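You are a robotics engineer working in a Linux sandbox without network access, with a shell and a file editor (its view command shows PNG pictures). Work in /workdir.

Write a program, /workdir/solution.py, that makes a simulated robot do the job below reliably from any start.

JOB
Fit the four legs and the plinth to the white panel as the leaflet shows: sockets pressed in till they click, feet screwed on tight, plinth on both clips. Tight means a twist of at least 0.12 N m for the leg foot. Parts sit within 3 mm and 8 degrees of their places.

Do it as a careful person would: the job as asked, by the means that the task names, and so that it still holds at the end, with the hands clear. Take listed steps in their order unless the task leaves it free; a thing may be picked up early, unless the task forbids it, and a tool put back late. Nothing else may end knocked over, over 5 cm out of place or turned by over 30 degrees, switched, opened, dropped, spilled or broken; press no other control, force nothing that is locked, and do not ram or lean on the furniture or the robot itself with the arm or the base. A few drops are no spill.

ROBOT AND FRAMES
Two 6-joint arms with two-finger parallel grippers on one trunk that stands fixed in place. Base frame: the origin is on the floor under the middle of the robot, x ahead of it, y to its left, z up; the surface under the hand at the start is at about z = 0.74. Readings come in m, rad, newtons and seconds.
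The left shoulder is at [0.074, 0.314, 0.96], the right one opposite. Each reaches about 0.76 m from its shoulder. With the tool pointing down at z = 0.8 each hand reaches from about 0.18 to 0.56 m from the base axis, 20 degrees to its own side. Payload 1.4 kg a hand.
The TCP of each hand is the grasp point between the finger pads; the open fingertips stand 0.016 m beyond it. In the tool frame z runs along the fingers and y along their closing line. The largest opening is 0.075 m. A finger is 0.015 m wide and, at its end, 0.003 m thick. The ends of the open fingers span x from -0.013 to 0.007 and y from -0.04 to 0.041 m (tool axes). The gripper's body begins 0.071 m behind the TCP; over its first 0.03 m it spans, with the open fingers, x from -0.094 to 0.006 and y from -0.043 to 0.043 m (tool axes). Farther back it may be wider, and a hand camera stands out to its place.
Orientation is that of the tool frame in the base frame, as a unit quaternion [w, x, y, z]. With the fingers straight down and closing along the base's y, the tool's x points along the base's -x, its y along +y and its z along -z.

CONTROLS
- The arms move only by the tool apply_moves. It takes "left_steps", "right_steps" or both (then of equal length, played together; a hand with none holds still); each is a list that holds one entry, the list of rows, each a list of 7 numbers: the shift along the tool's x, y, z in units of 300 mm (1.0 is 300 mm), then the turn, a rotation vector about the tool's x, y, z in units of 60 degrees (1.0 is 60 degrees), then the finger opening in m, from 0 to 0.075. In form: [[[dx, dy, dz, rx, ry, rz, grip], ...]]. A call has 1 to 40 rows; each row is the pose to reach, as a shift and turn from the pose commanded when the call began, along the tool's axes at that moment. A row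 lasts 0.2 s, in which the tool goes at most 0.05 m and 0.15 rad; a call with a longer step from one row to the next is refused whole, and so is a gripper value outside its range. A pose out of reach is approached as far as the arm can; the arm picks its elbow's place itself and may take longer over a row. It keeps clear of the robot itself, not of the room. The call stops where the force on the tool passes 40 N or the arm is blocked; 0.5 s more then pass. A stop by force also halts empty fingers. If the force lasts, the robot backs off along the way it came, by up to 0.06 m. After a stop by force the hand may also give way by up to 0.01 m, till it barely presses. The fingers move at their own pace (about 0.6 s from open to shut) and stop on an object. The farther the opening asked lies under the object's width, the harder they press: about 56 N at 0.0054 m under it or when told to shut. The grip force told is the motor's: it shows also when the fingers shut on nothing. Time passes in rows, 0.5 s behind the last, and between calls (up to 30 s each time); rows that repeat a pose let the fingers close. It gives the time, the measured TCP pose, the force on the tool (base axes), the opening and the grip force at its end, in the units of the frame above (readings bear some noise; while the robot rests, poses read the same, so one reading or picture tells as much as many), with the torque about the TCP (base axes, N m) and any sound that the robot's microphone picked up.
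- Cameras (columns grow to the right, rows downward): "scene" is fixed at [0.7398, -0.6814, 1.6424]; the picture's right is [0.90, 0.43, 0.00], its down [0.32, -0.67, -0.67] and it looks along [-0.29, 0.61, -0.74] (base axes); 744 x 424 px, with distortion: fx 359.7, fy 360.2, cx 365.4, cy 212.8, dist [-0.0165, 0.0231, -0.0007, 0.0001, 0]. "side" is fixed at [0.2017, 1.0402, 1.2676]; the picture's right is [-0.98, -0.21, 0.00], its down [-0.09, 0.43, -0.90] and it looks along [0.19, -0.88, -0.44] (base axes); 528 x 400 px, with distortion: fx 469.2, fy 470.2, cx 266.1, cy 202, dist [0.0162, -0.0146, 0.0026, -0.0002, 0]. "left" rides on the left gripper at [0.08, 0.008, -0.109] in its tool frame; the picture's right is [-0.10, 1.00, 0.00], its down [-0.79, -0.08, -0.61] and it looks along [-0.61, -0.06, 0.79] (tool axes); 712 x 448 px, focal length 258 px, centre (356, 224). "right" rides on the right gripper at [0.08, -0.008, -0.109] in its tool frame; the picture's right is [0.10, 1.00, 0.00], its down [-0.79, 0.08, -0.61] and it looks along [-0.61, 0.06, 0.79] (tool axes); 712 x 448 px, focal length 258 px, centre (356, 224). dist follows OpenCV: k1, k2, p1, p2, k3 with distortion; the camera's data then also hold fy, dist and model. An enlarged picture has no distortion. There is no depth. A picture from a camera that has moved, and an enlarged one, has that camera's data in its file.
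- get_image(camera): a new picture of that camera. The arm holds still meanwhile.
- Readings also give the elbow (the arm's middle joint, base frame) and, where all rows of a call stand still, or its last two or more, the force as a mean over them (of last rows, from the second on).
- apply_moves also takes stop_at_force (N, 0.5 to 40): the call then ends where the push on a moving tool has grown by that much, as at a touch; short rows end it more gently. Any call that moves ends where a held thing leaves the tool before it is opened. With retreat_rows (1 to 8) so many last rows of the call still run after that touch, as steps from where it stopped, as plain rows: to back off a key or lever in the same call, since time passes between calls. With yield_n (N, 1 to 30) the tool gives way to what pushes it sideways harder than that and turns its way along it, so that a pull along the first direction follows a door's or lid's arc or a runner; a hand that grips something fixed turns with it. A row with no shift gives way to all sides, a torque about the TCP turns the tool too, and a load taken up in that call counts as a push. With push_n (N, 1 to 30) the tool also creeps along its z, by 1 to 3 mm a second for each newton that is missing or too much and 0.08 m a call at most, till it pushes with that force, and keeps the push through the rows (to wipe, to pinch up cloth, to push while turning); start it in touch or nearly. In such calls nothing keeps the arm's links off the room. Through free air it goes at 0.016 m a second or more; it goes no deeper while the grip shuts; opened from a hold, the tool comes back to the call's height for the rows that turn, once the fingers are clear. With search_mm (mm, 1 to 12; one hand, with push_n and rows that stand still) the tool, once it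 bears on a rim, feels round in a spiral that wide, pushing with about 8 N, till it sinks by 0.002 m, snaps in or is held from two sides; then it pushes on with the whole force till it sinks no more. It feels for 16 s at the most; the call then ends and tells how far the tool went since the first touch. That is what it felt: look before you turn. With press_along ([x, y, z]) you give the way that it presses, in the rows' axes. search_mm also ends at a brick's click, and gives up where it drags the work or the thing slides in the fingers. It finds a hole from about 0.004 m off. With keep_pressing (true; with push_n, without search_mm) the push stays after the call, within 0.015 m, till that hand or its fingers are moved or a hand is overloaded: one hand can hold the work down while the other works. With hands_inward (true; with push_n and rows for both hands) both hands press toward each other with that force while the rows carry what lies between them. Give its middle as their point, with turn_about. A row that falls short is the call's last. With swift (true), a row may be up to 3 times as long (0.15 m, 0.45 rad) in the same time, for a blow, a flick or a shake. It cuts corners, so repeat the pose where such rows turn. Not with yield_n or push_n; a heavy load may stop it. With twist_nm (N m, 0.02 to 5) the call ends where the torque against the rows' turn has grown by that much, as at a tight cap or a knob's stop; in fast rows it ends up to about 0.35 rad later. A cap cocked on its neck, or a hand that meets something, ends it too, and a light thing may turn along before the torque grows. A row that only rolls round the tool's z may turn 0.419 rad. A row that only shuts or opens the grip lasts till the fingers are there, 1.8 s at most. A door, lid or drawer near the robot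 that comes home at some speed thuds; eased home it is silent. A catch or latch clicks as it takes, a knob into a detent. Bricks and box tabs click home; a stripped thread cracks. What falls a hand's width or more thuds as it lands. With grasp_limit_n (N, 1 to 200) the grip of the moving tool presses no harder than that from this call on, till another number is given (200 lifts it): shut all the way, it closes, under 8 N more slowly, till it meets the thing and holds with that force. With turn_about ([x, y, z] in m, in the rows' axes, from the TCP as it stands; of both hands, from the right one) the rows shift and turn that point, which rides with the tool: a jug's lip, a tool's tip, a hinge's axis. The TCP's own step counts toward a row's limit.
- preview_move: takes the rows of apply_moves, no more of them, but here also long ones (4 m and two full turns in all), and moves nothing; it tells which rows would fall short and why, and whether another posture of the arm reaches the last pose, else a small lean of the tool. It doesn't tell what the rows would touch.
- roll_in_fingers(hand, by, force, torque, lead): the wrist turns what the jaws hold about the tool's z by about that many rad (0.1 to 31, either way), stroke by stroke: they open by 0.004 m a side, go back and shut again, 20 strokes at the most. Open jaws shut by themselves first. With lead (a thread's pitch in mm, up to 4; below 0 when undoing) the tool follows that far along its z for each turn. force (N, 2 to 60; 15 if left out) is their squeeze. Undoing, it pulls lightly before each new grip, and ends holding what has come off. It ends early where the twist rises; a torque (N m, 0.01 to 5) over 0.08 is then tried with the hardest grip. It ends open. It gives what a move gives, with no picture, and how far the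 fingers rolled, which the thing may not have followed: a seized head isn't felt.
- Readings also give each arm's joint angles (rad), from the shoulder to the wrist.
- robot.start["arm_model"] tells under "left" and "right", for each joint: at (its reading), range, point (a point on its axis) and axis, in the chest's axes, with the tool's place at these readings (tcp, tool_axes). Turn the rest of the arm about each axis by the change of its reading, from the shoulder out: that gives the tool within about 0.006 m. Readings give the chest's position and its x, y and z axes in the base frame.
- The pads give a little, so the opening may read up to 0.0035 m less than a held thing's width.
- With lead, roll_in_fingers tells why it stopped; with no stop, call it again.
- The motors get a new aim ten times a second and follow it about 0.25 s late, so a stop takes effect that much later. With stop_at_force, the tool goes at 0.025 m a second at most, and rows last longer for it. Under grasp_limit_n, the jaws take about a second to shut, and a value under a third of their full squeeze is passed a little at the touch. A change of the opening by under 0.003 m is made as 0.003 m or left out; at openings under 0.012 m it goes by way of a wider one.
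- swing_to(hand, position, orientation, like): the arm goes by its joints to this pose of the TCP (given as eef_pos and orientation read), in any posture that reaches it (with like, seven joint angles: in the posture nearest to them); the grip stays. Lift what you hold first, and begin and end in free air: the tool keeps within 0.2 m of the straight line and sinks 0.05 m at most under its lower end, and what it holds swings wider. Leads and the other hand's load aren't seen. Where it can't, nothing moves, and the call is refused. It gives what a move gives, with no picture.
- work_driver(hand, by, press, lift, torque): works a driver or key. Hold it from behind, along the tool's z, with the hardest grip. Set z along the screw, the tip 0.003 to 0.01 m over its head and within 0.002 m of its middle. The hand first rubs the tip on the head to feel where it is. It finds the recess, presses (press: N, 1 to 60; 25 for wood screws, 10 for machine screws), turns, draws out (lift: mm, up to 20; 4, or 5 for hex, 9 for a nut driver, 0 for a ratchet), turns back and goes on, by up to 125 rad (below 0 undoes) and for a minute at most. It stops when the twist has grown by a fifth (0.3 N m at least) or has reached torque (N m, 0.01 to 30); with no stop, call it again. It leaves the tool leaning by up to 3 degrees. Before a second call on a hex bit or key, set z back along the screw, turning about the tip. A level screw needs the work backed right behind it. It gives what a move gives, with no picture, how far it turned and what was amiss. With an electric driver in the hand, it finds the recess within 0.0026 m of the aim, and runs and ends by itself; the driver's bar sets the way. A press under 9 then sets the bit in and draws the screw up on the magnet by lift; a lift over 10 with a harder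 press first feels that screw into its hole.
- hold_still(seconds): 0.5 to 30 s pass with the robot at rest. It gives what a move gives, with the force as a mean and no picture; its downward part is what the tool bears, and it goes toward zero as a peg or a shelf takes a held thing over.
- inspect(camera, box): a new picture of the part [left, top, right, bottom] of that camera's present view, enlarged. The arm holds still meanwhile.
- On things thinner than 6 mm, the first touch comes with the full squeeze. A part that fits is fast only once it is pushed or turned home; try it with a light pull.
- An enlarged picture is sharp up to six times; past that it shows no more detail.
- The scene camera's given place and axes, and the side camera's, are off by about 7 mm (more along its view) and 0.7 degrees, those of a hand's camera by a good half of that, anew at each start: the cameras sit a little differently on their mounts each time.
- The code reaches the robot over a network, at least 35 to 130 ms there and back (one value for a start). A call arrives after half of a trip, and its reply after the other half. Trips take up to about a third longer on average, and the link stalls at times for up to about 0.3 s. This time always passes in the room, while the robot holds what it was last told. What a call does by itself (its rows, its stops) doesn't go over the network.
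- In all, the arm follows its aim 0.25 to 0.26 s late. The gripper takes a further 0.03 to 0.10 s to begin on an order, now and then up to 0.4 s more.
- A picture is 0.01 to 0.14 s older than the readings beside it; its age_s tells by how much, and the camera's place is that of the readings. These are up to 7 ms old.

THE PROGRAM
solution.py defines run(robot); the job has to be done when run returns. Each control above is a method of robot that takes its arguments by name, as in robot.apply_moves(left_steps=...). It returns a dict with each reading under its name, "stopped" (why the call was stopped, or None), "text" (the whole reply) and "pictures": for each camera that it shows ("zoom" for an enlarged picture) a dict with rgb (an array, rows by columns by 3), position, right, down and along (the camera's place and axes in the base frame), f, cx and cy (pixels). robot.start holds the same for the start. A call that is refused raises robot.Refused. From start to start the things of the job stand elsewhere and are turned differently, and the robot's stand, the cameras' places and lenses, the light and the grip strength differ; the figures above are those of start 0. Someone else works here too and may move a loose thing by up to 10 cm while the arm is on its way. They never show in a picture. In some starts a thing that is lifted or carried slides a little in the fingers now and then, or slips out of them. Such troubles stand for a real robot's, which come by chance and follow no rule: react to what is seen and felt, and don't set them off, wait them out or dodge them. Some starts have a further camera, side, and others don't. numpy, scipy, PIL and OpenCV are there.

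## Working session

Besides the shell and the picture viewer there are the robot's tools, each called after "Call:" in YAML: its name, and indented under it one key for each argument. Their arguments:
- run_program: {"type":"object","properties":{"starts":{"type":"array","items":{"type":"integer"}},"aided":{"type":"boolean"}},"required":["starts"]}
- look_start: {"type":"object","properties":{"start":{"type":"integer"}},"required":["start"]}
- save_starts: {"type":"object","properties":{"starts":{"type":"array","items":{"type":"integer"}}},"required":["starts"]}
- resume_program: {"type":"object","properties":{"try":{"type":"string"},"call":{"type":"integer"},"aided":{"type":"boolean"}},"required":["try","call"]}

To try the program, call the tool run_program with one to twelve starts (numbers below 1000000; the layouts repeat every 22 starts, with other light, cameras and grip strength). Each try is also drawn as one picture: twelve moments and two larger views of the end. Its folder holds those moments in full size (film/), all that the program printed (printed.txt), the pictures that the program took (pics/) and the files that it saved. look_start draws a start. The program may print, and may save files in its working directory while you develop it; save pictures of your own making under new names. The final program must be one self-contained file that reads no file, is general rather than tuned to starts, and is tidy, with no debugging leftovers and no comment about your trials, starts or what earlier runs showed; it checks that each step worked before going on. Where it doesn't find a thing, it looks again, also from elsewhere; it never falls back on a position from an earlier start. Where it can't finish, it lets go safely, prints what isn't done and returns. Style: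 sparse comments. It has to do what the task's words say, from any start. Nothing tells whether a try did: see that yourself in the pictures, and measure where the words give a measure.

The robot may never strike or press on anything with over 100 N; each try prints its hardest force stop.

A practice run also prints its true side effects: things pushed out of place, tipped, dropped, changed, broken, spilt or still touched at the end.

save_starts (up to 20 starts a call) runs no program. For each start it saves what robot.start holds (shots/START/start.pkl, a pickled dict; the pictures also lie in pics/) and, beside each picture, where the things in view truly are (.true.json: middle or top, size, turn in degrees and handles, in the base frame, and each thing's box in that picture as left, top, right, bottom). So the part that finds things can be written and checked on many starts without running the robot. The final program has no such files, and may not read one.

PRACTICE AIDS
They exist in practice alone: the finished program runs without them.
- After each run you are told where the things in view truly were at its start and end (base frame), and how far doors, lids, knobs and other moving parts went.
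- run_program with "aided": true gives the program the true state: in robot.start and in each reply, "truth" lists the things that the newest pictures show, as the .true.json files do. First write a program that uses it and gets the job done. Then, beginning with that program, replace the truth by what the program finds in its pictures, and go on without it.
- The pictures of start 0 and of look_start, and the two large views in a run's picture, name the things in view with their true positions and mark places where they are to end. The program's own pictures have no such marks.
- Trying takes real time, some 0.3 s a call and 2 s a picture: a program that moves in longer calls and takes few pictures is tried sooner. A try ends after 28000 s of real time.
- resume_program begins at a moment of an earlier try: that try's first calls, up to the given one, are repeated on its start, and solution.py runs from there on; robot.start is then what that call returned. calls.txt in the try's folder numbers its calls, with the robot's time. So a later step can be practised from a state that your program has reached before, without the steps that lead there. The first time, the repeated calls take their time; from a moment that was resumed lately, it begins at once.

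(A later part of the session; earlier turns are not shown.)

```bash
cd /workdir; cat dev/p9_steps.py
```

```text
# ---------------------------------------------------------------- the steps

# The palm meets the tube's top before a clip is quite down, so the clip is let go a little higher.
HOVER, CLIP_DROP = 0.06, 0.02
# How a part enters: its slant in degrees, how far its seat gives way, and the depth that shows it is in (mm).
ENTRIES = {"socket": (8, 0, 3.5), "tube": (5, 0, 3.5), "clip": (-6, 8, 4.2), "foot": (0, 0, 3.5)}
# Offsets (mm, toward the arm and across) at which a part is tried, in three rounds.
TRIES = [[(0, 0), (0, 1.5), (0, -1.5)], [(0, 0), (2, 0), (-2, 0)], [(0, 3), (0, -3), (2, 2), (2, -2), (-2, 2), (-2, -2)]]
THREAD_TURNS = 4.0
# With this grip the turning fingers slip on the foot before its thread is at risk; both hands must feel TIGHT.
TURNING_GRIP, TIGHT = 12, 0.2
PLINTH_WEIGHT = 5.2
# The plinth creeps away from the arm while the panel takes its weight.
CREEP = np.array([1.0, 2.1, 0]) * MM
# Heights of the plinth over the panel: where its rails meet the clips, and where it is brought up to them.
ON_CLIPS, OVER_CLIPS = 0.025, 0.034
# How far before its place the plinth waits, in the air and on the panel.
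STAND_OFF, BEFORE_CLIPS = 0.018, 0.013
SIDE_STANDS = [(55, 20, 0.24), (80, 20, 0.24)]
PLINTH_STANDS = [(65, 30, 0.32), (40, 30, 0.33), (15, 35, 0.35)]


class Job(Bench):
    """The steps of the leaflet."""

    def __init__(self, robot):
        super().__init__(robot)
        self.done = set()

    # Getting a part into its seat.

    def sight_seat(self, arm, kind, hole, anew):
        """Measures the place where the held part has to enter, and the part anew if asked; gives that place."""
        under = SEATS[kind][0]
        support = self.panel if under == "panel" else self.legs[hole][under]
        local = np.r_[hole, 0] * MM if under == "panel" else support.points[:, 2].max() * Z
        mouth = Body("mouth", support.T @ pose(local), [Round(-30, 0, 25, BLACK)])
        view = self.check_hold(arm, mouth) if anew else None
        arm.held.T = arm.T @ arm.hold
        for body in {"panel": [support], "socket": [support, self.panel], "tube": [support]}[under]:
            view = arm.look() if body is self.panel else view or self.close_up(arm, arm.held, mouth)
            view.hidden.append(arm.held)
            seen, others = Body(body.kind, body.T), [other for other in self.near(body) if other is not arm.held]
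            spreads = {"panel": [4, 4, 1, 0.3, 0.3, 1], "socket": [4, 4, 1, 0.5, 0.5, 1], "tube": [5, 5, 1, 2, 2, 1]}
            found, count, _ = refine(seen, [view], hinged(seen, mouth.T, spreads[body.kind]), others,
                                     (8, 5, 3, 1.5, 1, 0.7), step=2 * MM)
            log("seat", body.kind, "%.2f" % found, count, (gap(mouth.T, seen.T @ inv(body.T) @ mouth.T) * 1e3).round(1))
            view.hidden.pop()
            show(view, [seen, arm.held], others, "seat")
            if found > 0.4 and count > 25:
                place = apply(seen.T @ inv(body.T), mouth.T[:3, 3])
                if body is self.panel:
                    self.shift_panel(seen.T)
                else:
                    body.T = seen.T
                return place
        return mouth.T[:3, 3] if not anew or under == "socket" else None

    def hover(self, arm, hole, T):
        """Brings the held part close over its seat, which it would enter at T; gives the seat's measured place."""
        kind = arm.held.kind
        self.travel(arm, arm.joints(nudged(T, HOVER * Z) @ inv(arm.hold)))
        mouth = self.sight_seat(arm, kind, hole, True)
        if mouth is None:
            arm.glide(nudged(T, HOVER / 2 * Z) @ inv(arm.hold), 0.3)
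            mouth = self.sight_seat(arm, kind, hole, True)
        if mouth is None:
            raise Trouble(f"the place for the {kind} is not to be seen")
        arm.glide(pose(mouth + 0.014 * Z, T[:3, :3]) @ inv(arm.hold), 0.3)
        return mouth if kind == "foot" else self.sight_seat(arm, kind, hole, False)

    def enter(self, arm, mouth, R, aside):
        """Tries to get the held part's end into or over the mouth. It is slanted so that its low edge dips, and drawn to the wall."""
        slant, play, depth = ENTRIES[arm.held.kind]
        inward = unit((arm.base - mouth) * [1, 1, 0])
        across, arc = np.cross(Z, inward), arm.rates()[:3, 1]
        target = mouth + (aside[0] - 2 * (slant != 0)) * MM * inward + aside[1] * MM * across
        slanted = turn(across * slant * DEG) @ R
        arm.glide(pose(target + 0.007 * arc / arc[2], slanted) @ inv(arm.hold), 0.2)
        arm.trim(pose(target))
        arm.lower(mouth[2] - 0.006)
        log("  poke", ((arm.tip - mouth) @ np.c_[inward, across, Z] * 1e3).round(1))
        for drag in (0.7, 1.4, 2.1, 2.8, 3.5, 4, 4, 4.5, 5) if slant else (0, 0):
            gone = (arm.tip - target) @ inward
            if arm.tip[2] < mouth[2] - depth * MM or gone > 0.007 + 1.5 * play * MM:
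                break
            at = target + max(gone, min(gone + 0.003, play * MM)) * inward
            arm.bear(pose([*at[:2], arm.tip[2] - 0.002], slanted), drag * inward - 2.5 * Z)
            log("  drag", ((arm.tip - mouth) @ np.c_[inward, across, Z] * 1e3).round(1), arm.force)
        if arm.tip[2] < mouth[2] - depth * MM:
            if arm.held.kind == "socket":
                return True
            for _ in range(3):
                at = arm.tip + (mouth - arm.tip) * (play > 0) / 2
                arm.bear(pose([*at[:2], arm.tip[2] - 0.004], R), -1.5 * Z)
                log("  sink", ((arm.tip - mouth) @ np.c_[inward, across, Z] * 1e3).round(1), arm.force)
                if arm.tip[2] < mouth[2] - 0.008:
                    return True
        arm.ease()
        arm.glide(nudged(arm.T, (mouth[2] + 0.01 - arm.tip[2]) * Z), 0.2)
        return False

    def insert(self, kind, hole, span=0):
        """Fetches a part and gets its end into or onto its seat; gives the arm and the part's pose when home."""
        short = CLIP_DROP * (kind == "clip")
        slide = SEATS[kind][2] * MM - short
        rises = (slide / 2, slide + 0.01, slide + HOVER)
        end = self.options(kind, self.home(kind, hole, short), rises, reserve=0.3)
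        arm = self.fetch(kind, ndimage.minimum_filter1d(end, 2 * span + 1, mode="wrap").max(2))
        for tries in TRIES:
            home = self.turned(arm, [self.home(kind, hole, short)], rises, span)
            self.tried[1:] = [(arm, home @ inv(arm.hold))]
            mouth, R = self.hover(arm, hole, nudged(home, slide * Z)), home[:3, :3]
            for aside in tries:
                if self.enter(arm, mouth, R, aside):
                    arm.held.T, arm.held.fitted, self.legs[hole][kind] = self.home(kind, hole), True, arm.held
                    return arm, pose([*(mouth if kind == "clip" else arm.tip)[:2], mouth[2] - slide], R)
        raise Trouble(f"the {kind} doesn't go in")

    def regrip(self, part, home):
        """Takes hold of a part that is in its seat, so that it can be brought home; gives the arm and that pose."""
        rating = np.minimum(*(self.options(part.kind, T, (), part) for T in (part.T, home)))
        if not np.isfinite(rating.max()):
            raise Trouble(f"the {part.kind} can't be gripped again")
        side, k, heading = np.unravel_index(rating.argmax(), rating.shape)
        arm, (tools, widths) = self.arms[side], grasps(part.kind)
        self.park(self.other(arm))
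        self.take(arm, part, tools[k, heading], widths[k])
        return arm, pose([*arm.tip[:2], home[2, 3]], (home @ tools[k, heading] @ arm.hold)[:3, :3])

    def begin(self, kind, hole, span=0):
        if kind in self.legs[hole]:
            return self.regrip(self.legs[hole][kind], self.home(kind, hole))
        return self.insert(kind, hole, span)

    def finish(self, arm, hole, over=0.0):
        """Lets go of the part and sees that it stands in its place, or so far over it."""
        part = arm.held
        arm.ease()
        self.let_go(arm)
        part.T = home = self.home(part.kind, hole, over)
        try:
            self.relook(arm, part)
        except Lost:
            self.measure(arm, part, SIDE_STANDS, [3, 3, 6, 2, 2, 5])
        if part.T[2, 3] - home[2, 3] > 0.004:
            raise Trouble(f"the {part.kind} stands too high")

    def holds_fast(self, arm):
        """Tries the held part with a light pull."""
        arm.ease()
        T = arm.T @ arm.hold
        arm.bear(nudged(T, 0.004 * Z), 2.5 * Z)
        log("  pull", (arm.tip - T[:3, 3]) * 1e3)
        return arm.tip[2] < T[2, 3] + 0.004

    def clicks(self, arm, home):
        """Pushes harder and harder on the held socket; tells whether it clicked."""
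        for force in (4, 9, 14, 18, 21, 24, 26, 28, 30, 33, 36):
            stopped = arm.bear(pose([*home[:2, 3], arm.tip[2] - MM], home[:3, :3]), -force * Z)
            log("  press", force, ((arm.tip - home[:3, 3]) * 1e3).round(1), arm.force)
            if stopped or arm.heard("snap"):
                break
        return arm.heard("snap")

    def fit_socket(self, hole):
        for _ in range(2):
            again = "socket" in self.legs[hole]
            arm, home = self.begin("socket", hole)
            if self.clicks(arm, home) or again and self.holds_fast(arm):
                arm.bear(home, -2 * Z)
                return self.finish(arm, hole)
            arm.ease()
            self.let_go(arm)
        raise Trouble("the socket didn't click")

    def slide_home(self, arm, home, force):
        arm.glide(nudged(home, 0.002 * Z) @ inv(arm.hold), 0.22)
        log("  slid", ((arm.tip - home[:3, 3]) * 1e3).round(1), arm.force)
        for push in (force, 2 * force, 3 * force):
            arm.bear(pose([*home[:2, 3], min(arm.tip[2], home[2, 3] + 0.004) - MM], home[:3, :3]), -push * Z)
            log("  press", ((arm.tip - home[:3, 3]) * 1e3).round(1), arm.force)
            if arm.tip[2] < home[2, 3] + MM:
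                break

    def fit_tube(self, hole):
        arm, home = self.begin("tube", hole)
        self.slide_home(arm, home, 6)
        self.finish(arm, hole)

    def fit_clip(self, hole):
        arm, home = self.begin("clip", hole)
        self.slide_home(arm, home, 2)
        self.finish(arm, hole)
        self.align_clip(hole)

    def sight_clip(self, arm, hole):
        """How far the clip's tab is turned away from the plinth's place."""
        clip, home = self.legs[hole]["clip"], self.home("clip", hole)
        clip.T = pose(home[:3, 3], turn(Z * turn_of(clip.T)[2]))
        self.measure(arm, clip, SIDE_STANDS, [1.5, 1.5, 1.5, 1, 1, 15], [nudged(home, w=Z * by * DEG) for by in range(-90, 91, 18)])
        log("clip off", gap(home, clip.T)[5] / DEG)
        return abs(gap(home, clip.T)[5])

    def align_clip(self, hole):
        clip, looker = self.legs[hole]["clip"], self.arms[hole[1] < 0]
        for allowed in (2, 2, 2.5, 6):
            self.park(self.other(looker))
            off = self.sight_clip(looker, hole)
            if off < allowed * DEG or off < 6 * DEG and not np.isfinite(self.options("clip", clip.T, (), clip).max()):
                return
            arm, home = self.regrip(clip, self.home("clip", hole))
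            arm.glide(nudged(home, 0.002 * Z) @ inv(arm.hold), 0.2)
            self.finish(arm, hole)
        raise Trouble("the clip doesn't point at the plinth's place")

    # Screwing.

    def swing(self, arm, frame, start, end, push=None):
        """Leads the hand round the frame's axis from one heading to another."""
        headings = np.linspace(start, end, int(abs(end - start) / 8) + 2)[1:]
        path = arm.joints(np.array([frame @ pose(R=turn(Z * heading * DEG)) for heading in headings]) @ inv(arm.hold))
        arm.follow(path, 1.0 if push is None else 0.9, push=push)

    def take_foot(self, arm, hole, tool, heading, approach, limit=FULL_GRIP):
        """Grips the foot on its tube; gives the frame to turn it about."""
        foot = self.legs[hole]["foot"]
        self.take(arm, foot, pose(R=turn(Z * heading * DEG)) @ tool, 0.051, approach, limit)
        arm.hold = inv(tool)
        return pose(foot.T[:3, 3], self.panel.T[:3, :3])

    def plan_run_in(self, hole):
        """The hand and grasp that turn the foot best, and the headings between which they do."""
        tools, bodies = self.home("foot", hole) @ FOOT_TURNS, self.bodies(*self.legs[hole].values()) + FIXTURES
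        rating = np.array([ratings(arm, tools, 0.051, bodies, (THREAD,), 0.25) for arm in self.arms])
        spans = range(2, 9)
        rating = np.array([ndimage.minimum_filter1d(rating, 2 * span + 1, mode="wrap") + 0.8 * np.log(span) for span in spans])
        if not np.isfinite(rating.max()):
            raise Trouble("no hand finds room to turn the foot")
        span, side, row, heading = np.unravel_index(rating.argmax(), rating.shape)
        log("run in", self.arms[side].side, "tilt", 8 * row, "span", 20 * spans[span], "%.2f" % rating.max())
        return self.arms[side], FOOT_TURNS[row, 0], 10 * (heading + spans[span]), 10 * (heading - spans[span])

    def fit_foot(self, hole):
        """Sets a foot into its tube and runs it in; the push keeps the tube from turning along."""
        if "foot" not in self.legs[hole]:
            arm, home = self.insert("foot", hole, 2)
            arm.glide(nudged(home, THREAD * Z) @ inv(arm.hold), 0.2)
            self.swing(arm, nudged(home, THREAD * Z), 0, -20, -6 * Z)
            log("  rests", ((arm.tip - home[:3, 3]) * 1e3).round(1), arm.force)
            self.finish(arm, hole, THREAD)
        arm, tool, start, end = self.plan_run_in(hole)
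        self.park(self.other(arm))
        frame, floor = self.take_foot(arm, hole, tool, start, APPROACH), self.home("foot", hole)[2, 3]
        strokes = int(np.ceil(THREAD_TURNS * 360 / (start - end)))
        end, top = start - THREAD_TURNS * 360 / strokes, frame[2, 3]
        for done in range(strokes):
            if done:
                arm.work_fingers(0.067)
                self.swing(arm, frame, end, start)
                arm.work_fingers(0.0)
            if abs(arm.width - 0.05) > 0.004:
                raise Lost("the fingers missed the foot")
            frame[2, 3] = max(top - THREAD * (done + 1) / strokes, floor)
            self.swing(arm, frame, start, end, -9 * Z)
            log("  stroke", ((arm.tip - frame[:3, 3]) * 1e3).round(1), arm.force, arm.twist, arm.width)
        self.let_go(arm)
        self.legs[hole]["foot"].T = self.home("foot", hole)

    def plan_tightening(self, hole):
        """The hand that holds the tube and its grasp; the grasp of the other hand and its middle heading."""
        leg, best = self.legs[hole], (-np.inf,)
        holds, turns = self.home("tube", hole) @ TUBE_HOLDS, self.home("foot", hole) @ FOOT_TURNS
        for holder in self.arms:
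            turner = self.other(holder)
            first = ratings(holder, holds, 0.034, self.bodies(leg["tube"]) + FIXTURES, (), 0.2, FROM_THE_SIDE)
            first -= self.doubts(holder, holds)
            for at in zip(*np.unravel_index(np.argsort(-first, None)[:25], first.shape)):
< truncated lines 281-329 >
...lf, panel):
        """Ratings by arm and grasp for bringing the plinth onto its clips, with the panel at this pose."""
        tools, widths = grasps("plinth")
        change, home = panel @ inv(self.panel.T), self.home("plinth")
        bodies = FIXTURES + [Body(part.kind, change @ part.T) for part in self.fitted() if part.kind != "plinth"]
        poses = np.array([change @ home @ T @ tools for T in (pose(), pose([STAND_OFF, 0, OVER_CLIPS]))])
        return np.array([np.min([ratings(arm, T, widths, bodies, (), 0.2, FROM_THE_SIDE) for T in poses], 0)
                         for arm in self.arms])[..., 0]

    def drawn(self, hole, pull):
        """Where the panel slides to when the leg in this hole is drawn so far."""
        T = self.panel.T
        for _ in range(8):
            lever = T[:3, :3] @ np.r_[hole, 0] * MM
            w = np.cross(lever, pull / 8) / (0.16 ** 2 + lever @ lever)
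            T = nudged(T, pull / 8 - np.cross(w, lever), w)
        return T

    def plan_draw(self, start):
        """The hand, leg, grasp and pull that bring the plinth's place into better reach; None if there is no gain."""
        around = [body for body in self.things if not body.fitted and body is not self.panel] + FIXTURES

        def worth(T):
            moved = gap(self.table, T)
            excess = max(norm(moved[:3]) / 0.041, norm(moved[3:]) / (20 * DEG), 1) - 1
            room = clearance(apply(T, self.panel.points)[None], 0.0, around, 0.012, False)[0]
            reach = (self.plinth_ways(T) + np.minimum(start, 0)).max() if excess < 0.1 else -np.inf
            return reach + 30 * room - 9 * (room < 0.002) - 4 * excess

        best, plan = worth(self.panel.T) + 0.4, None
        pulls = square_grid(np.arange(-70, 21, 10), np.arange(-40, 46, 5)).reshape(-1, 3) * MM
        for hole, pull in itertools.product(NEAR, pulls):
            T, tube = self.drawn(hole, pull), self.legs[hole]["tube"]
            value = worth(T) - 3 * norm(pull)
            if value > best:
                tools, bodies = tube.T @ TUBE_HOLDS, self.bodies(tube) + FIXTURES
                ends = (tools, bodies), (T @ inv(self.panel.T) @ tools, around)
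                rating = np.array([np.min([ratings(arm, at, 0.034, near, (), 0.2, FROM_THE_SIDE) for at, near in ends], 0)
                                   - self.doubts(arm, tools) - 20 * TUBE_HOLDS[..., 2, 3] for arm in self.arms])
                if np.isfinite(rating.max()):
                    side, *at = np.unravel_index(rating.argmax(), rating.shape)
                    best, plan = value, (self.arms[side], hole, TUBE_HOLDS[tuple(at)], pull)
        log("draw", "%.2f -> %.2f" % (worth(self.panel.T), best), plan and (plan[0].side, plan[1], plan[3], gap(self.table, self.drawn(plan[1], plan[3]))))
        return plan

    def draw_panel(self, arm, hole, tool, pull):
        """Slides the panel a little by one of its legs."""
        self.park(self.other(arm))
        self.take(arm, self.legs[hole]["tube"], tool, 0.034, FROM_THE_SIDE)
        start, goal = arm.tip, self.drawn(hole, pull) @ inv(self.panel.T) @ arm.T
        for force in np.arange(2.5, 13, 0.8):
            arm.glide(goal, 0.2, force * unit(pull) - 4 * Z)
            log("  drawn", force, (arm.tip - start) * 1e3, arm.force)
            if (arm.tip - start - pull) @ unit(pull) > -0.005:
                break
        self.shift_panel(self.drawn(hole, (arm.tip - start) * [1, 1, 0]))
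        arm.ease()
        self.let_go(arm)
        self.settle(hole)
        views = [self.view(arm, self.panel.T[:3, 3], aside, 18, 0.4) for aside in (-35, 0, 35)]
        self.find_panel([view for view in views if view])

    def carry(self, arm, goal):
        """Carries the plinth upright to the goal, by way of a place beside it if the straight way is too close."""
        start, bodies, best = arm.T @ arm.hold, self.around(arm), (-np.inf,)
        for out, aside in itertools.product((0, 0.02, 0.04), (0, -0.05, -0.1, -0.15)):
            via = goal @ pose([out, -aside * arm.sign, 0.006]) @ inv(arm.hold)
            path = np.vstack([arm.line(via), arm.line(goal @ inv(arm.hold), via)])
            if slack(path).min() > 0:
                room = min(clearance(carried(arm, path, arm.held, arm.hold), 0.0, bodies).min(),
                           clearance(*arm_cloud(arm, path, arm.width), bodies).min())
                best = max(best, (min(room, 0.015) - 0.01 * (out - aside), path), key=lambda way: way[0])
        log("carry", best[0])
        if best[0] < 0.002:
            raise Trouble("the plinth finds no free way")
        arm.follow(best[1], 0.35)

    def hang(self, arm, T, rise=0.0):
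        """Brings the plinth to where the shoulder alone would lower it by rise onto T."""
        arc = arm.rates()[:, 1]
        T = nudged(T, *(rise * arc / arc[2]).reshape(2, 3)) @ inv(arm.hold)
        arm.glide(T, 0.15)
        arm.correct(T, 0.0025, 5)

    def sight_plinth(self, arm, plinth):
        """Measures the plinth with the other hand's camera; gives how far it is off its place, in the panel's axes."""
        if arm.held:
            plinth.T = arm.T @ arm.hold
        guesses = [plinth.T @ pose(shift * X) for shift in (-0.015, 0.015)]
        self.measure(self.other(arm), plinth, PLINTH_STANDS, [6, 6, 5, 3, 2, 2], guesses)
        arm.hold = inv(arm.T) @ plinth.T
        log("plinth off", self.plinth_off(plinth.T)[:3] * 1e3, self.plinth_off(plinth.T)[3:] / DEG)
        return self.plinth_off(plinth.T)

    def plinth_off(self, T):
        return gap(pose(), inv(self.home("plinth")) @ T)

    def on_panel(self, T):
        return norm(self.plinth_off(T)[:2]) < 0.04

    def on_clips(self, T):
        return (abs(self.plinth_off(T)[[0, 1, 2, 5]]) < [0.0045, 0.009, ON_CLIPS - 0.007, 2.5 * DEG]).all()

    def plinth_starts(self):
        """The plinth, and the ratings by arm and grasp for lifting it."""
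        if not self.loose("plinth"):
            raise Lost("the plinth is not to be seen")
        plinth = self.loose("plinth")[0]
        return plinth, self.options("plinth", plinth.T, (0.06,), plinth)[..., 0]

    def make_room(self, plinth):
        """Draws the panel nearer if the plinth's place is out of reach, and sees that the clips still stand right."""
        for _ in range(0 if self.on_panel(plinth.T) else 3):
            plan = self.plan_draw(self.plinth_starts()[1])
            if plan is None:
                break
            self.draw_panel(*plan)
        for hole in FAR:
            self.align_clip(hole)

    def take_plinth(self):
        (plinth, start), end = self.plinth_starts(), self.plinth_ways(self.panel.T)
        if self.on_panel(plinth.T):
            start = end
        rating = np.minimum(start, end) + 0.1 * (start + end)
        if not np.isfinite(rating.max()):
            raise Trouble("the plinth can't be brought to its place")
        side, k = np.unravel_index(rating.argmax(), rating.shape)
        arm, (tools, widths) = self.arms[side], grasps("plinth")
        log("plinth grasp", arm.side, k, start[side, k], end[side, k])
        self.park(self.other(arm))
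        self.take(arm, plinth, tools[k, 0], widths[k], FROM_THE_SIDE if start is end else APPROACH)
        arm.load, arm.way_out = PLINTH_WEIGHT, FROM_THE_SIDE
        return arm

    def slide_on(self, arm, aside):
        """Tries to lower the plinth's rails over both clips."""
        home = self.home("plinth")
        tabs = [apply(inv(home) @ self.legs[hole]["clip"].T, 0.029 * X)[1] for hole in FAR]
        target = home @ pose([-0.001, np.mean(tabs) + aside * MM, ON_CLIPS])
        self.hang(arm, target @ pose(0.002 * X), 0.009)
        arm.trim(target, (0, 2))
        log("  trimmed", (apply(inv(home), arm.tip) * 1e3).round(1), gap(home, arm.T @ arm.hold)[3:] / DEG)
        arm.lower(target[2, 3] - 0.012, 2)
        log("  lowered", (apply(inv(home), arm.tip) * 1e3).round(1), arm.force)
        if arm.tip[2] < target[2, 3] - 0.007:
            self.sight_plinth(arm, arm.held)
            if self.on_clips(arm.held.T):
                return True
        arm.ease()
        arm.lower(target[2, 3] + 0.009)
        return False

    def engage(self, arm):
        """Lifts the plinth and brings it down on the clips."""
        T, hover = arm.T, self.home("plinth") @ pose([STAND_OFF, 0, OVER_CLIPS])
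        level = max(arm.tip[2] + 0.03, TABLE + 0.065) - arm.tip[2]
        for rise in (0.75 * level, level):
            arm.glide(nudged(T, rise * Z), 0.15)
            arm.weigh()
        self.carry(arm, hover)
        arm.weigh()
        for again, offsets in enumerate(((0, 1.8, -1.8), (0, -1, 1), (0, 3, -3))):
            self.hang(arm, hover)
            if again and max(self.sight_clip(self.other(arm), hole) for hole in FAR) > 6 * DEG:
                raise Trouble("a clip has turned")
            self.sight_plinth(arm, arm.held)
            checkpoint(self, arm.robot, "hover")
            if any(self.slide_on(arm, aside) for aside in offsets):
                return
        raise Trouble("the plinth doesn't go onto the clips")

    def stand(self, arm, T):
        """Sets the held plinth down at T."""
        self.hang(arm, T, 0.005)
        arm.trim(T, (0, 2))
        log("  trimmed", (apply(inv(T), arm.tip) * 1e3).round(1), gap(T, arm.T @ arm.hold)[3:] / DEG)
        arm.lower(T[2, 3] - 0.002, 3)
        log("  lowered", (apply(inv(T), arm.tip) * 1e3).round(1), arm.force)
        arm.unload()
        log("  stood", (apply(inv(T), arm.tip) * 1e3).round(1), arm.force)
        self.let_go(arm)

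    def stand_before_clips(self, arm):
        T, hover = arm.T @ arm.hold, self.home("plinth") @ pose([STAND_OFF, 0, OVER_CLIPS])
        self.hang(arm, nudged(T, max(hover[2, 3] - T[2, 3], 0) * Z))
        (self.hang if self.on_panel(T) else self.carry)(arm, hover)
        self.stand(arm, self.home("plinth") @ pose(BEFORE_CLIPS * X))

    def in_rail(self, plinth, hole):
        """Whether the head of this leg's clip is seen to lie in the plinth's rail."""
        looker = self.arms[hole[1] < 0]
        self.park(self.other(looker))
        turned = self.sight_clip(looker, hole)
        head = apply(inv(plinth.T) @ self.legs[hole]["clip"].T, 0.033 * X)
        log("  head", head * 1e3)
        return turned < 9 * DEG and head[0] > -0.0065 and abs(head[1] - hole[1] * MM) < 0.005

    def fit_plinth(self, _=None):
        plinth, missed = self.plinth_starts()[0], np.zeros(3)
        if not self.on_clips(plinth.T):
            self.make_room(plinth)
            checkpoint(self, self.arms[0].robot, "drawn")
        for allowed in (2.0, 2.2, 2.4, 2.6):
            engaged = self.on_clips(plinth.T)
            arm = self.take_plinth()
            if engaged:
                self.hang(arm, self.home("plinth"), 0.008)
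                self.sight_plinth(arm, plinth)
            else:
                self.engage(arm)
            self.stand(arm, self.home("plinth") @ pose(-missed - CREEP * [1, -arm.sign, 0]))
            off = self.sight_plinth(arm, plinth)
            if not all(self.in_rail(plinth, hole) for hole in FAR):
                self.stand_before_clips(self.take_plinth())
                raise Trouble("a clip has missed its rail")
            if norm(off[:2]) + max(off[2] - 0.002, 0) < allowed * MM and abs(off[3:]).max() < 3 * DEG:
                return
            missed = np.clip(missed + 0.5 * off[:3] * [1, 1, 0], -0.002, 0.002)
        raise Trouble("the plinth doesn't stand in its place")

    # The whole job.

    def open_steps(self):
        """The steps still to do, in the leaflet's order; one whose part has gone is open again."""
        steps = [(name, hole) for name, _, holes in STEPS for hole in holes]
        self.done -= {(name, hole) for name, kind, holes in STEPS for hole in holes if hole and kind not in self.legs[hole]}
        return [step for step in steps if step not in self.done]

    def free(self, arm):
        """Empties the hand without dropping anything."""
        part = arm.held
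        if part is None or part.fitted:
            if part:
                arm.ease()
            return self.let_go(arm)
        part.T = arm.T @ arm.hold
        if part.kind != "plinth":
            return self.set_down(arm, *self.stopovers(part))
        rest = next(body.T for body in self.things if body.kind == "rest")
        if self.on_clips(part.T):
            self.stand(arm, self.home("plinth"))
        elif norm(gap(part.T, rest)[:3]) < 0.02:
            self.stand(arm, rest)
        else:
            self.stand_before_clips(arm)

    def withdraw(self):
        for arm in self.arms:
            self.free(arm)
        for arm in self.arms:
            self.park(arm)

    def give_up(self, arm):
        """Lowers whatever the hand still holds till it rests on something, and lets go."""
        while arm.held and not arm.held.fitted and arm.tip[2] > TABLE:
            level = arm.tip[2]
            arm.glide(nudged(arm.T, -0.015 * Z), 0.2)
            if arm.tip[2] > level - 0.006:
                break
        self.let_go(arm)
        self.park(arm)


STEPS = [("fit_socket", "socket", HOLES), ("fit_tube", "tube", HOLES), ("fit_clip", "clip", FAR),
         ("fit_foot", "foot", HOLES), ("tighten", "foot", HOLES), ("fit_plinth", "plinth", [None])]
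FAULTS = (Trouble, ArithmeticError, ValueError, LookupError, cv2.error)


def describe(name, hole):
    place = f" ({'far' if hole in FAR else 'near'} {'left' if hole[1] > 0 else 'right'} leg)" if hole else ""
    return name.replace("_", " ") + place


def work(job, unsure=True):
    failures = collections.Counter()
    while steps := job.open_steps():
        name, hole = step = steps[0]
        try:
            if unsure:
                job.withdraw()
                job.take_stock()
                unsure = False
                checkpoint(job, job.arms[0].robot, "stock")
                continue
            log("#####", name, hole, "t%.0f" % job.arms[0].reply["clock"], "t%.0f" % job.arms[1].reply["clock"])
            job.tried = []
            getattr(job, name)(hole)
            job.done.add(step)
            checkpoint(job, job.arms[0].robot, name)
        except FAULTS as fault:
            print(f"{describe(*step)}: {fault}")
            log("!!!!!", traceback.format_exc()[-900:] if not isinstance(fault, Trouble) else fault)
            snapshot(job)
            job.failed += job.tried
            job.tried, unsure = [], True
            failures[step] += 1
            if failures[step] > MOST_FAILURES:
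                break
    for clear in (job.withdraw, *(functools.partial(job.give_up, arm) for arm in job.arms)):
        try:
            clear()
        except FAULTS as fault:
            print(f"clearing the hands: {fault}")
    left = [describe(*step) for step in job.open_steps()]
    print("Not done: " + ", ".join(left) if left else "All steps are done.")


MOST_FAILURES = 6


def run(robot):
    work(Job(robot))
```

```bash
cd /workdir; sed -n 268,332p dev/p9_steps.py; cat dev/p7_grasp.py
```

```text
            log("  stroke", ((arm.tip - frame[:3, 3]) * 1e3).round(1), arm.force, arm.twist, arm.width)
        self.let_go(arm)
        self.legs[hole]["foot"].T = self.home("foot", hole)

    def plan_tightening(self, hole):
        """The hand that holds the tube and its grasp; the grasp of the other hand and its middle heading."""
        leg, best = self.legs[hole], (-np.inf,)
        holds, turns = self.home("tube", hole) @ TUBE_HOLDS, self.home("foot", hole) @ FOOT_TURNS
        for holder in self.arms:
            turner = self.other(holder)
            first = ratings(holder, holds, 0.034, self.bodies(leg["tube"]) + FIXTURES, (), 0.2, FROM_THE_SIDE)
            first -= self.doubts(holder, holds)
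            for at in zip(*np.unravel_index(np.argsort(-first, None)[:25], first.shape)):
                if first[at] > best[0] - 0.5:
                    bodies = self.bodies(*leg.values()) + FIXTURES + as_obstacle(holder, holder.joints(holds[at]), 0.04)
                    second = ratings(turner, turns, 0.051, bodies, (), 0.2, FROM_THE_SIDE) - self.doubts(turner, turns)
                    second = ndimage.minimum_filter1d(second, 5, mode="wrap")
                    row, heading = np.unravel_index(second.argmax(), second.shape)
                    value = min(first[at], second.max()) + 0.1 * (first[at] + second.max())
                    if value > best[0]:
                        best = value, holder, TUBE_HOLDS[at], FOOT_TURNS[row, 0], 10 * heading
        if not np.isfinite(best[0]):
            raise Trouble("the hands find no room to tighten the foot")
        log("tightening", best[1].side, "%.2f" % best[0], "holder tilt %.0f" % (np.arccos(-best[2][2, 2]) / DEG), "turner tilt %.0f" % (np.arccos(-best[3][2, 2]) / DEG))
        return best[1:]

    def settle(self, hole):
        for kind in {"tube", "foot"} & set(self.legs[hole]):
            self.legs[hole][kind].T = self.home(kind, hole)

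    def tighten(self, hole):
        """One hand holds the tube and feels the twist, while the other turns the foot till its fingers slip."""
        self.settle(hole)
        holder, hold, tool, middle = self.plan_tightening(hole)
        turner = self.other(holder)
        self.park(turner)
        self.take(holder, self.legs[hole]["tube"], hold, 0.034, FROM_THE_SIDE)
        frame = self.take_foot(turner, hole, tool, middle + 20, FROM_THE_SIDE, TURNING_GRIP)
        holder.note(turner.reply)
        unloaded, felt, grip = holder.twist, [], TURNING_GRIP
        while len(felt) < 50:
            self.swing(turner, frame, middle + 20, middle - 20)
            holder.note(turner.reply)
            felt.append(min(unloaded - holder.twist, turner.twist))
            log("  twist %.2f %.2f" % (unloaded - holder.twist, turner.twist), grip, turner.reply[turner.side + "_finger_force"], ((turner.tip - frame[:3, 3]) * 1e3).round(1))
            if len(felt) > 1 and min(felt[-2:]) > TIGHT:
                break
            if len(felt) > 1 and TIGHT / 3 < felt[-1] < TIGHT:
                grip = min(grip + 2, 2 * TURNING_GRIP)
            turner.work_fingers(0.067, grip)
            self.swing(turner, frame, middle - 20, middle + 20)
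            turner.work_fingers(0.0, grip)
        else:
            raise Trouble("the foot doesn't get tight")
        for arm in (turner, holder):
            self.let_go(arm)
            self.park(arm)
        self.settle(hole)

    # The plinth.

    def plinth_ways(self, panel):
        """Ratings by arm and grasp for bringing the plinth onto its clips, with the panel at this pose."""
        tools, widths = grasps("plinth")
        change, home = panel @ inv(self.panel.T), self.home("plinth")


# ---------------------------------------------------------------- choosing grasps

# Width between the fingers, height of the pinch on the part, how far beyond the TCP the pinch lies,
# and how far the part can slide without falling (mm).
GRIPS = {"socket": (43, 30, 5, 16), "tube": (34, 100, 0, 32), "foot": (51, 38, 3, 16), "clip": (42, 13, 9, 8),
         "plinth": (16, 131, 4, 16)}
FLAT = ("panel", "block", "high block", "robot")
AJAR = 0.018
# The last stations on the way to a grasp: back along the fingers, and up.
APPROACH, FROM_THE_SIDE = ((0.03, 0), (0.03, 0.05)), ((0.025, 0), (0.05, 0))


@functools.cache
def grasps(kind):
    """Tool poses in the part's frame, and widths. The poses in one row hold the part alike."""
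    width, height, beyond, _ = GRIPS[kind]

    def row(tilt, headings, x=0.0, width=width, y=0.0, height=height, beyond=beyond):
        return np.array([pose(np.array([x, y, height]) * MM, pointing(heading * DEG, tilt * DEG))
                         @ pose(np.array([2, 0, -beyond]) * MM) for heading in headings]), width * MM

    if kind == "clip":
        rows = [row(tilt, [heading], *((6.75, 55.5) if abs(heading) == 90 else ()))
                for tilt in (-25, 0, 20, 35, 42, 50) for heading in range(-180, 180, 15)]
        rows += [row(tilt, [heading], 6.75, 55.5) for tilt in (-42, -50) for heading in (-90, 90)]
        rows += [row(-46, [heading]) for heading in (-180, -150, -135, -45, -30, 0, 30, 45, 135, 150)]
        rows += [(pose(CLIP_TOP * MM * Z, turn(X * np.pi)) @ tools, width) for tools, width in rows]
    elif kind == "plinth":
        rows = [row(tilt, [90 * sign], 8, y=-back * sign) for sign in (1, -1)
                for tilt, back in ((0, 0), (20, 0), (33, 0), (40, 14), (45, 20), (52, 30), (60, 34))]
    else:
        rows = [row(tilt, range(0, 360, 10)) for tilt in [*range(-180, 180, 10), 15, 25, 35, 45, 55]]
    if kind == "tube":
        rows += [row(sign * tilt, range(0, 360, 10), height=height, beyond=8) for sign in (1, -1)
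                 for height, tilts in ((108, range(40, 131, 10)), (63, range(60, 131, 15))) for tilt in tilts]
    points = np.vstack([solid.skin(4 * MM) for solid in SHAPES[kind]])
    rows = [(tools, width) for tools, width in rows
            if Body("hand", tools[0], fingers(width + 2 * MM) + HOUSING + CAMERA_ARM).distance(points).min() > 0]
    return tuple(np.array(v) for v in zip(*rows))


def round_grasps(places, beyond):
    """Tool poses round a part's axis, 10 degrees apart: one row for each tilt and height."""
    return np.array([[pose(height * MM * Z, pointing(heading * DEG, tilt * DEG)) @ pose(np.array([2, 0, -beyond]) * MM)
                      for heading in range(0, 360, 10)] for tilt, height in places])


TUBE_HOLDS = round_grasps(itertools.product((-70, -62, -54, -46, 70), (60, 72, 84)), 7)
FOOT_TURNS = round_grasps([(tilt, 38) for tilt in (0, 8, 16, 24, 32, 40, 48, 56, 64, 72)], 4)


def backed(T, back, up=0.0):
    """Tool poses drawn back along the fingers and raised."""
    T = T.copy()
    T[..., :3, 3] += up * Z - back * T[..., :3, 2]
    return T


def ratings(arm, tools, widths, bodies, rises=(), reserve=0.0, approach=APPROACH):
    """How well the arm can come to each tool pose with open fingers, and rise from it; -inf where it can't."""
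    q = arm.joints(np.array([backed(tools, *way) for way in [(0, 0), *approach, *((0, up) for up in rises)]]))
    spare, bend = slack(q).min(0), arm.bend(q).min(0) - reserve
    rating = np.full(spare.shape, -np.inf)
    able = (spare > 0.03) & (tools[..., 2, 2] < -0.3) & (bend > 0.19)
    if able.any():
        q = q[:, able]
        cloud = arm_cloud(arm, q.reshape(-1, 6), np.tile(np.broadcast_to(widths, len(tools))[able.nonzero()[0]] + AJAR, len(q)))
        flat, loose = (clearance(*cloud, [body for body in bodies if (body.kind in FLAT) == low], enough, low)
                       .reshape(len(q), -1).min(0) for low, enough in ((True, 0.005), (False, 0.013)))
        ease = np.minimum(spare[able] / 0.25, 1) - np.arccos(-tools[able][:, 2, 2]) - abs(q[0, :, 4:]) @ [0.6, 0.15]
        ease -= 1.5 * np.maximum(0.4 - bend[able], 0)
        rating[able] = np.where((flat > MM) & (loose > 2 * MM), 150 * loose + 100 * flat + ease, -np.inf)
    return rating
```

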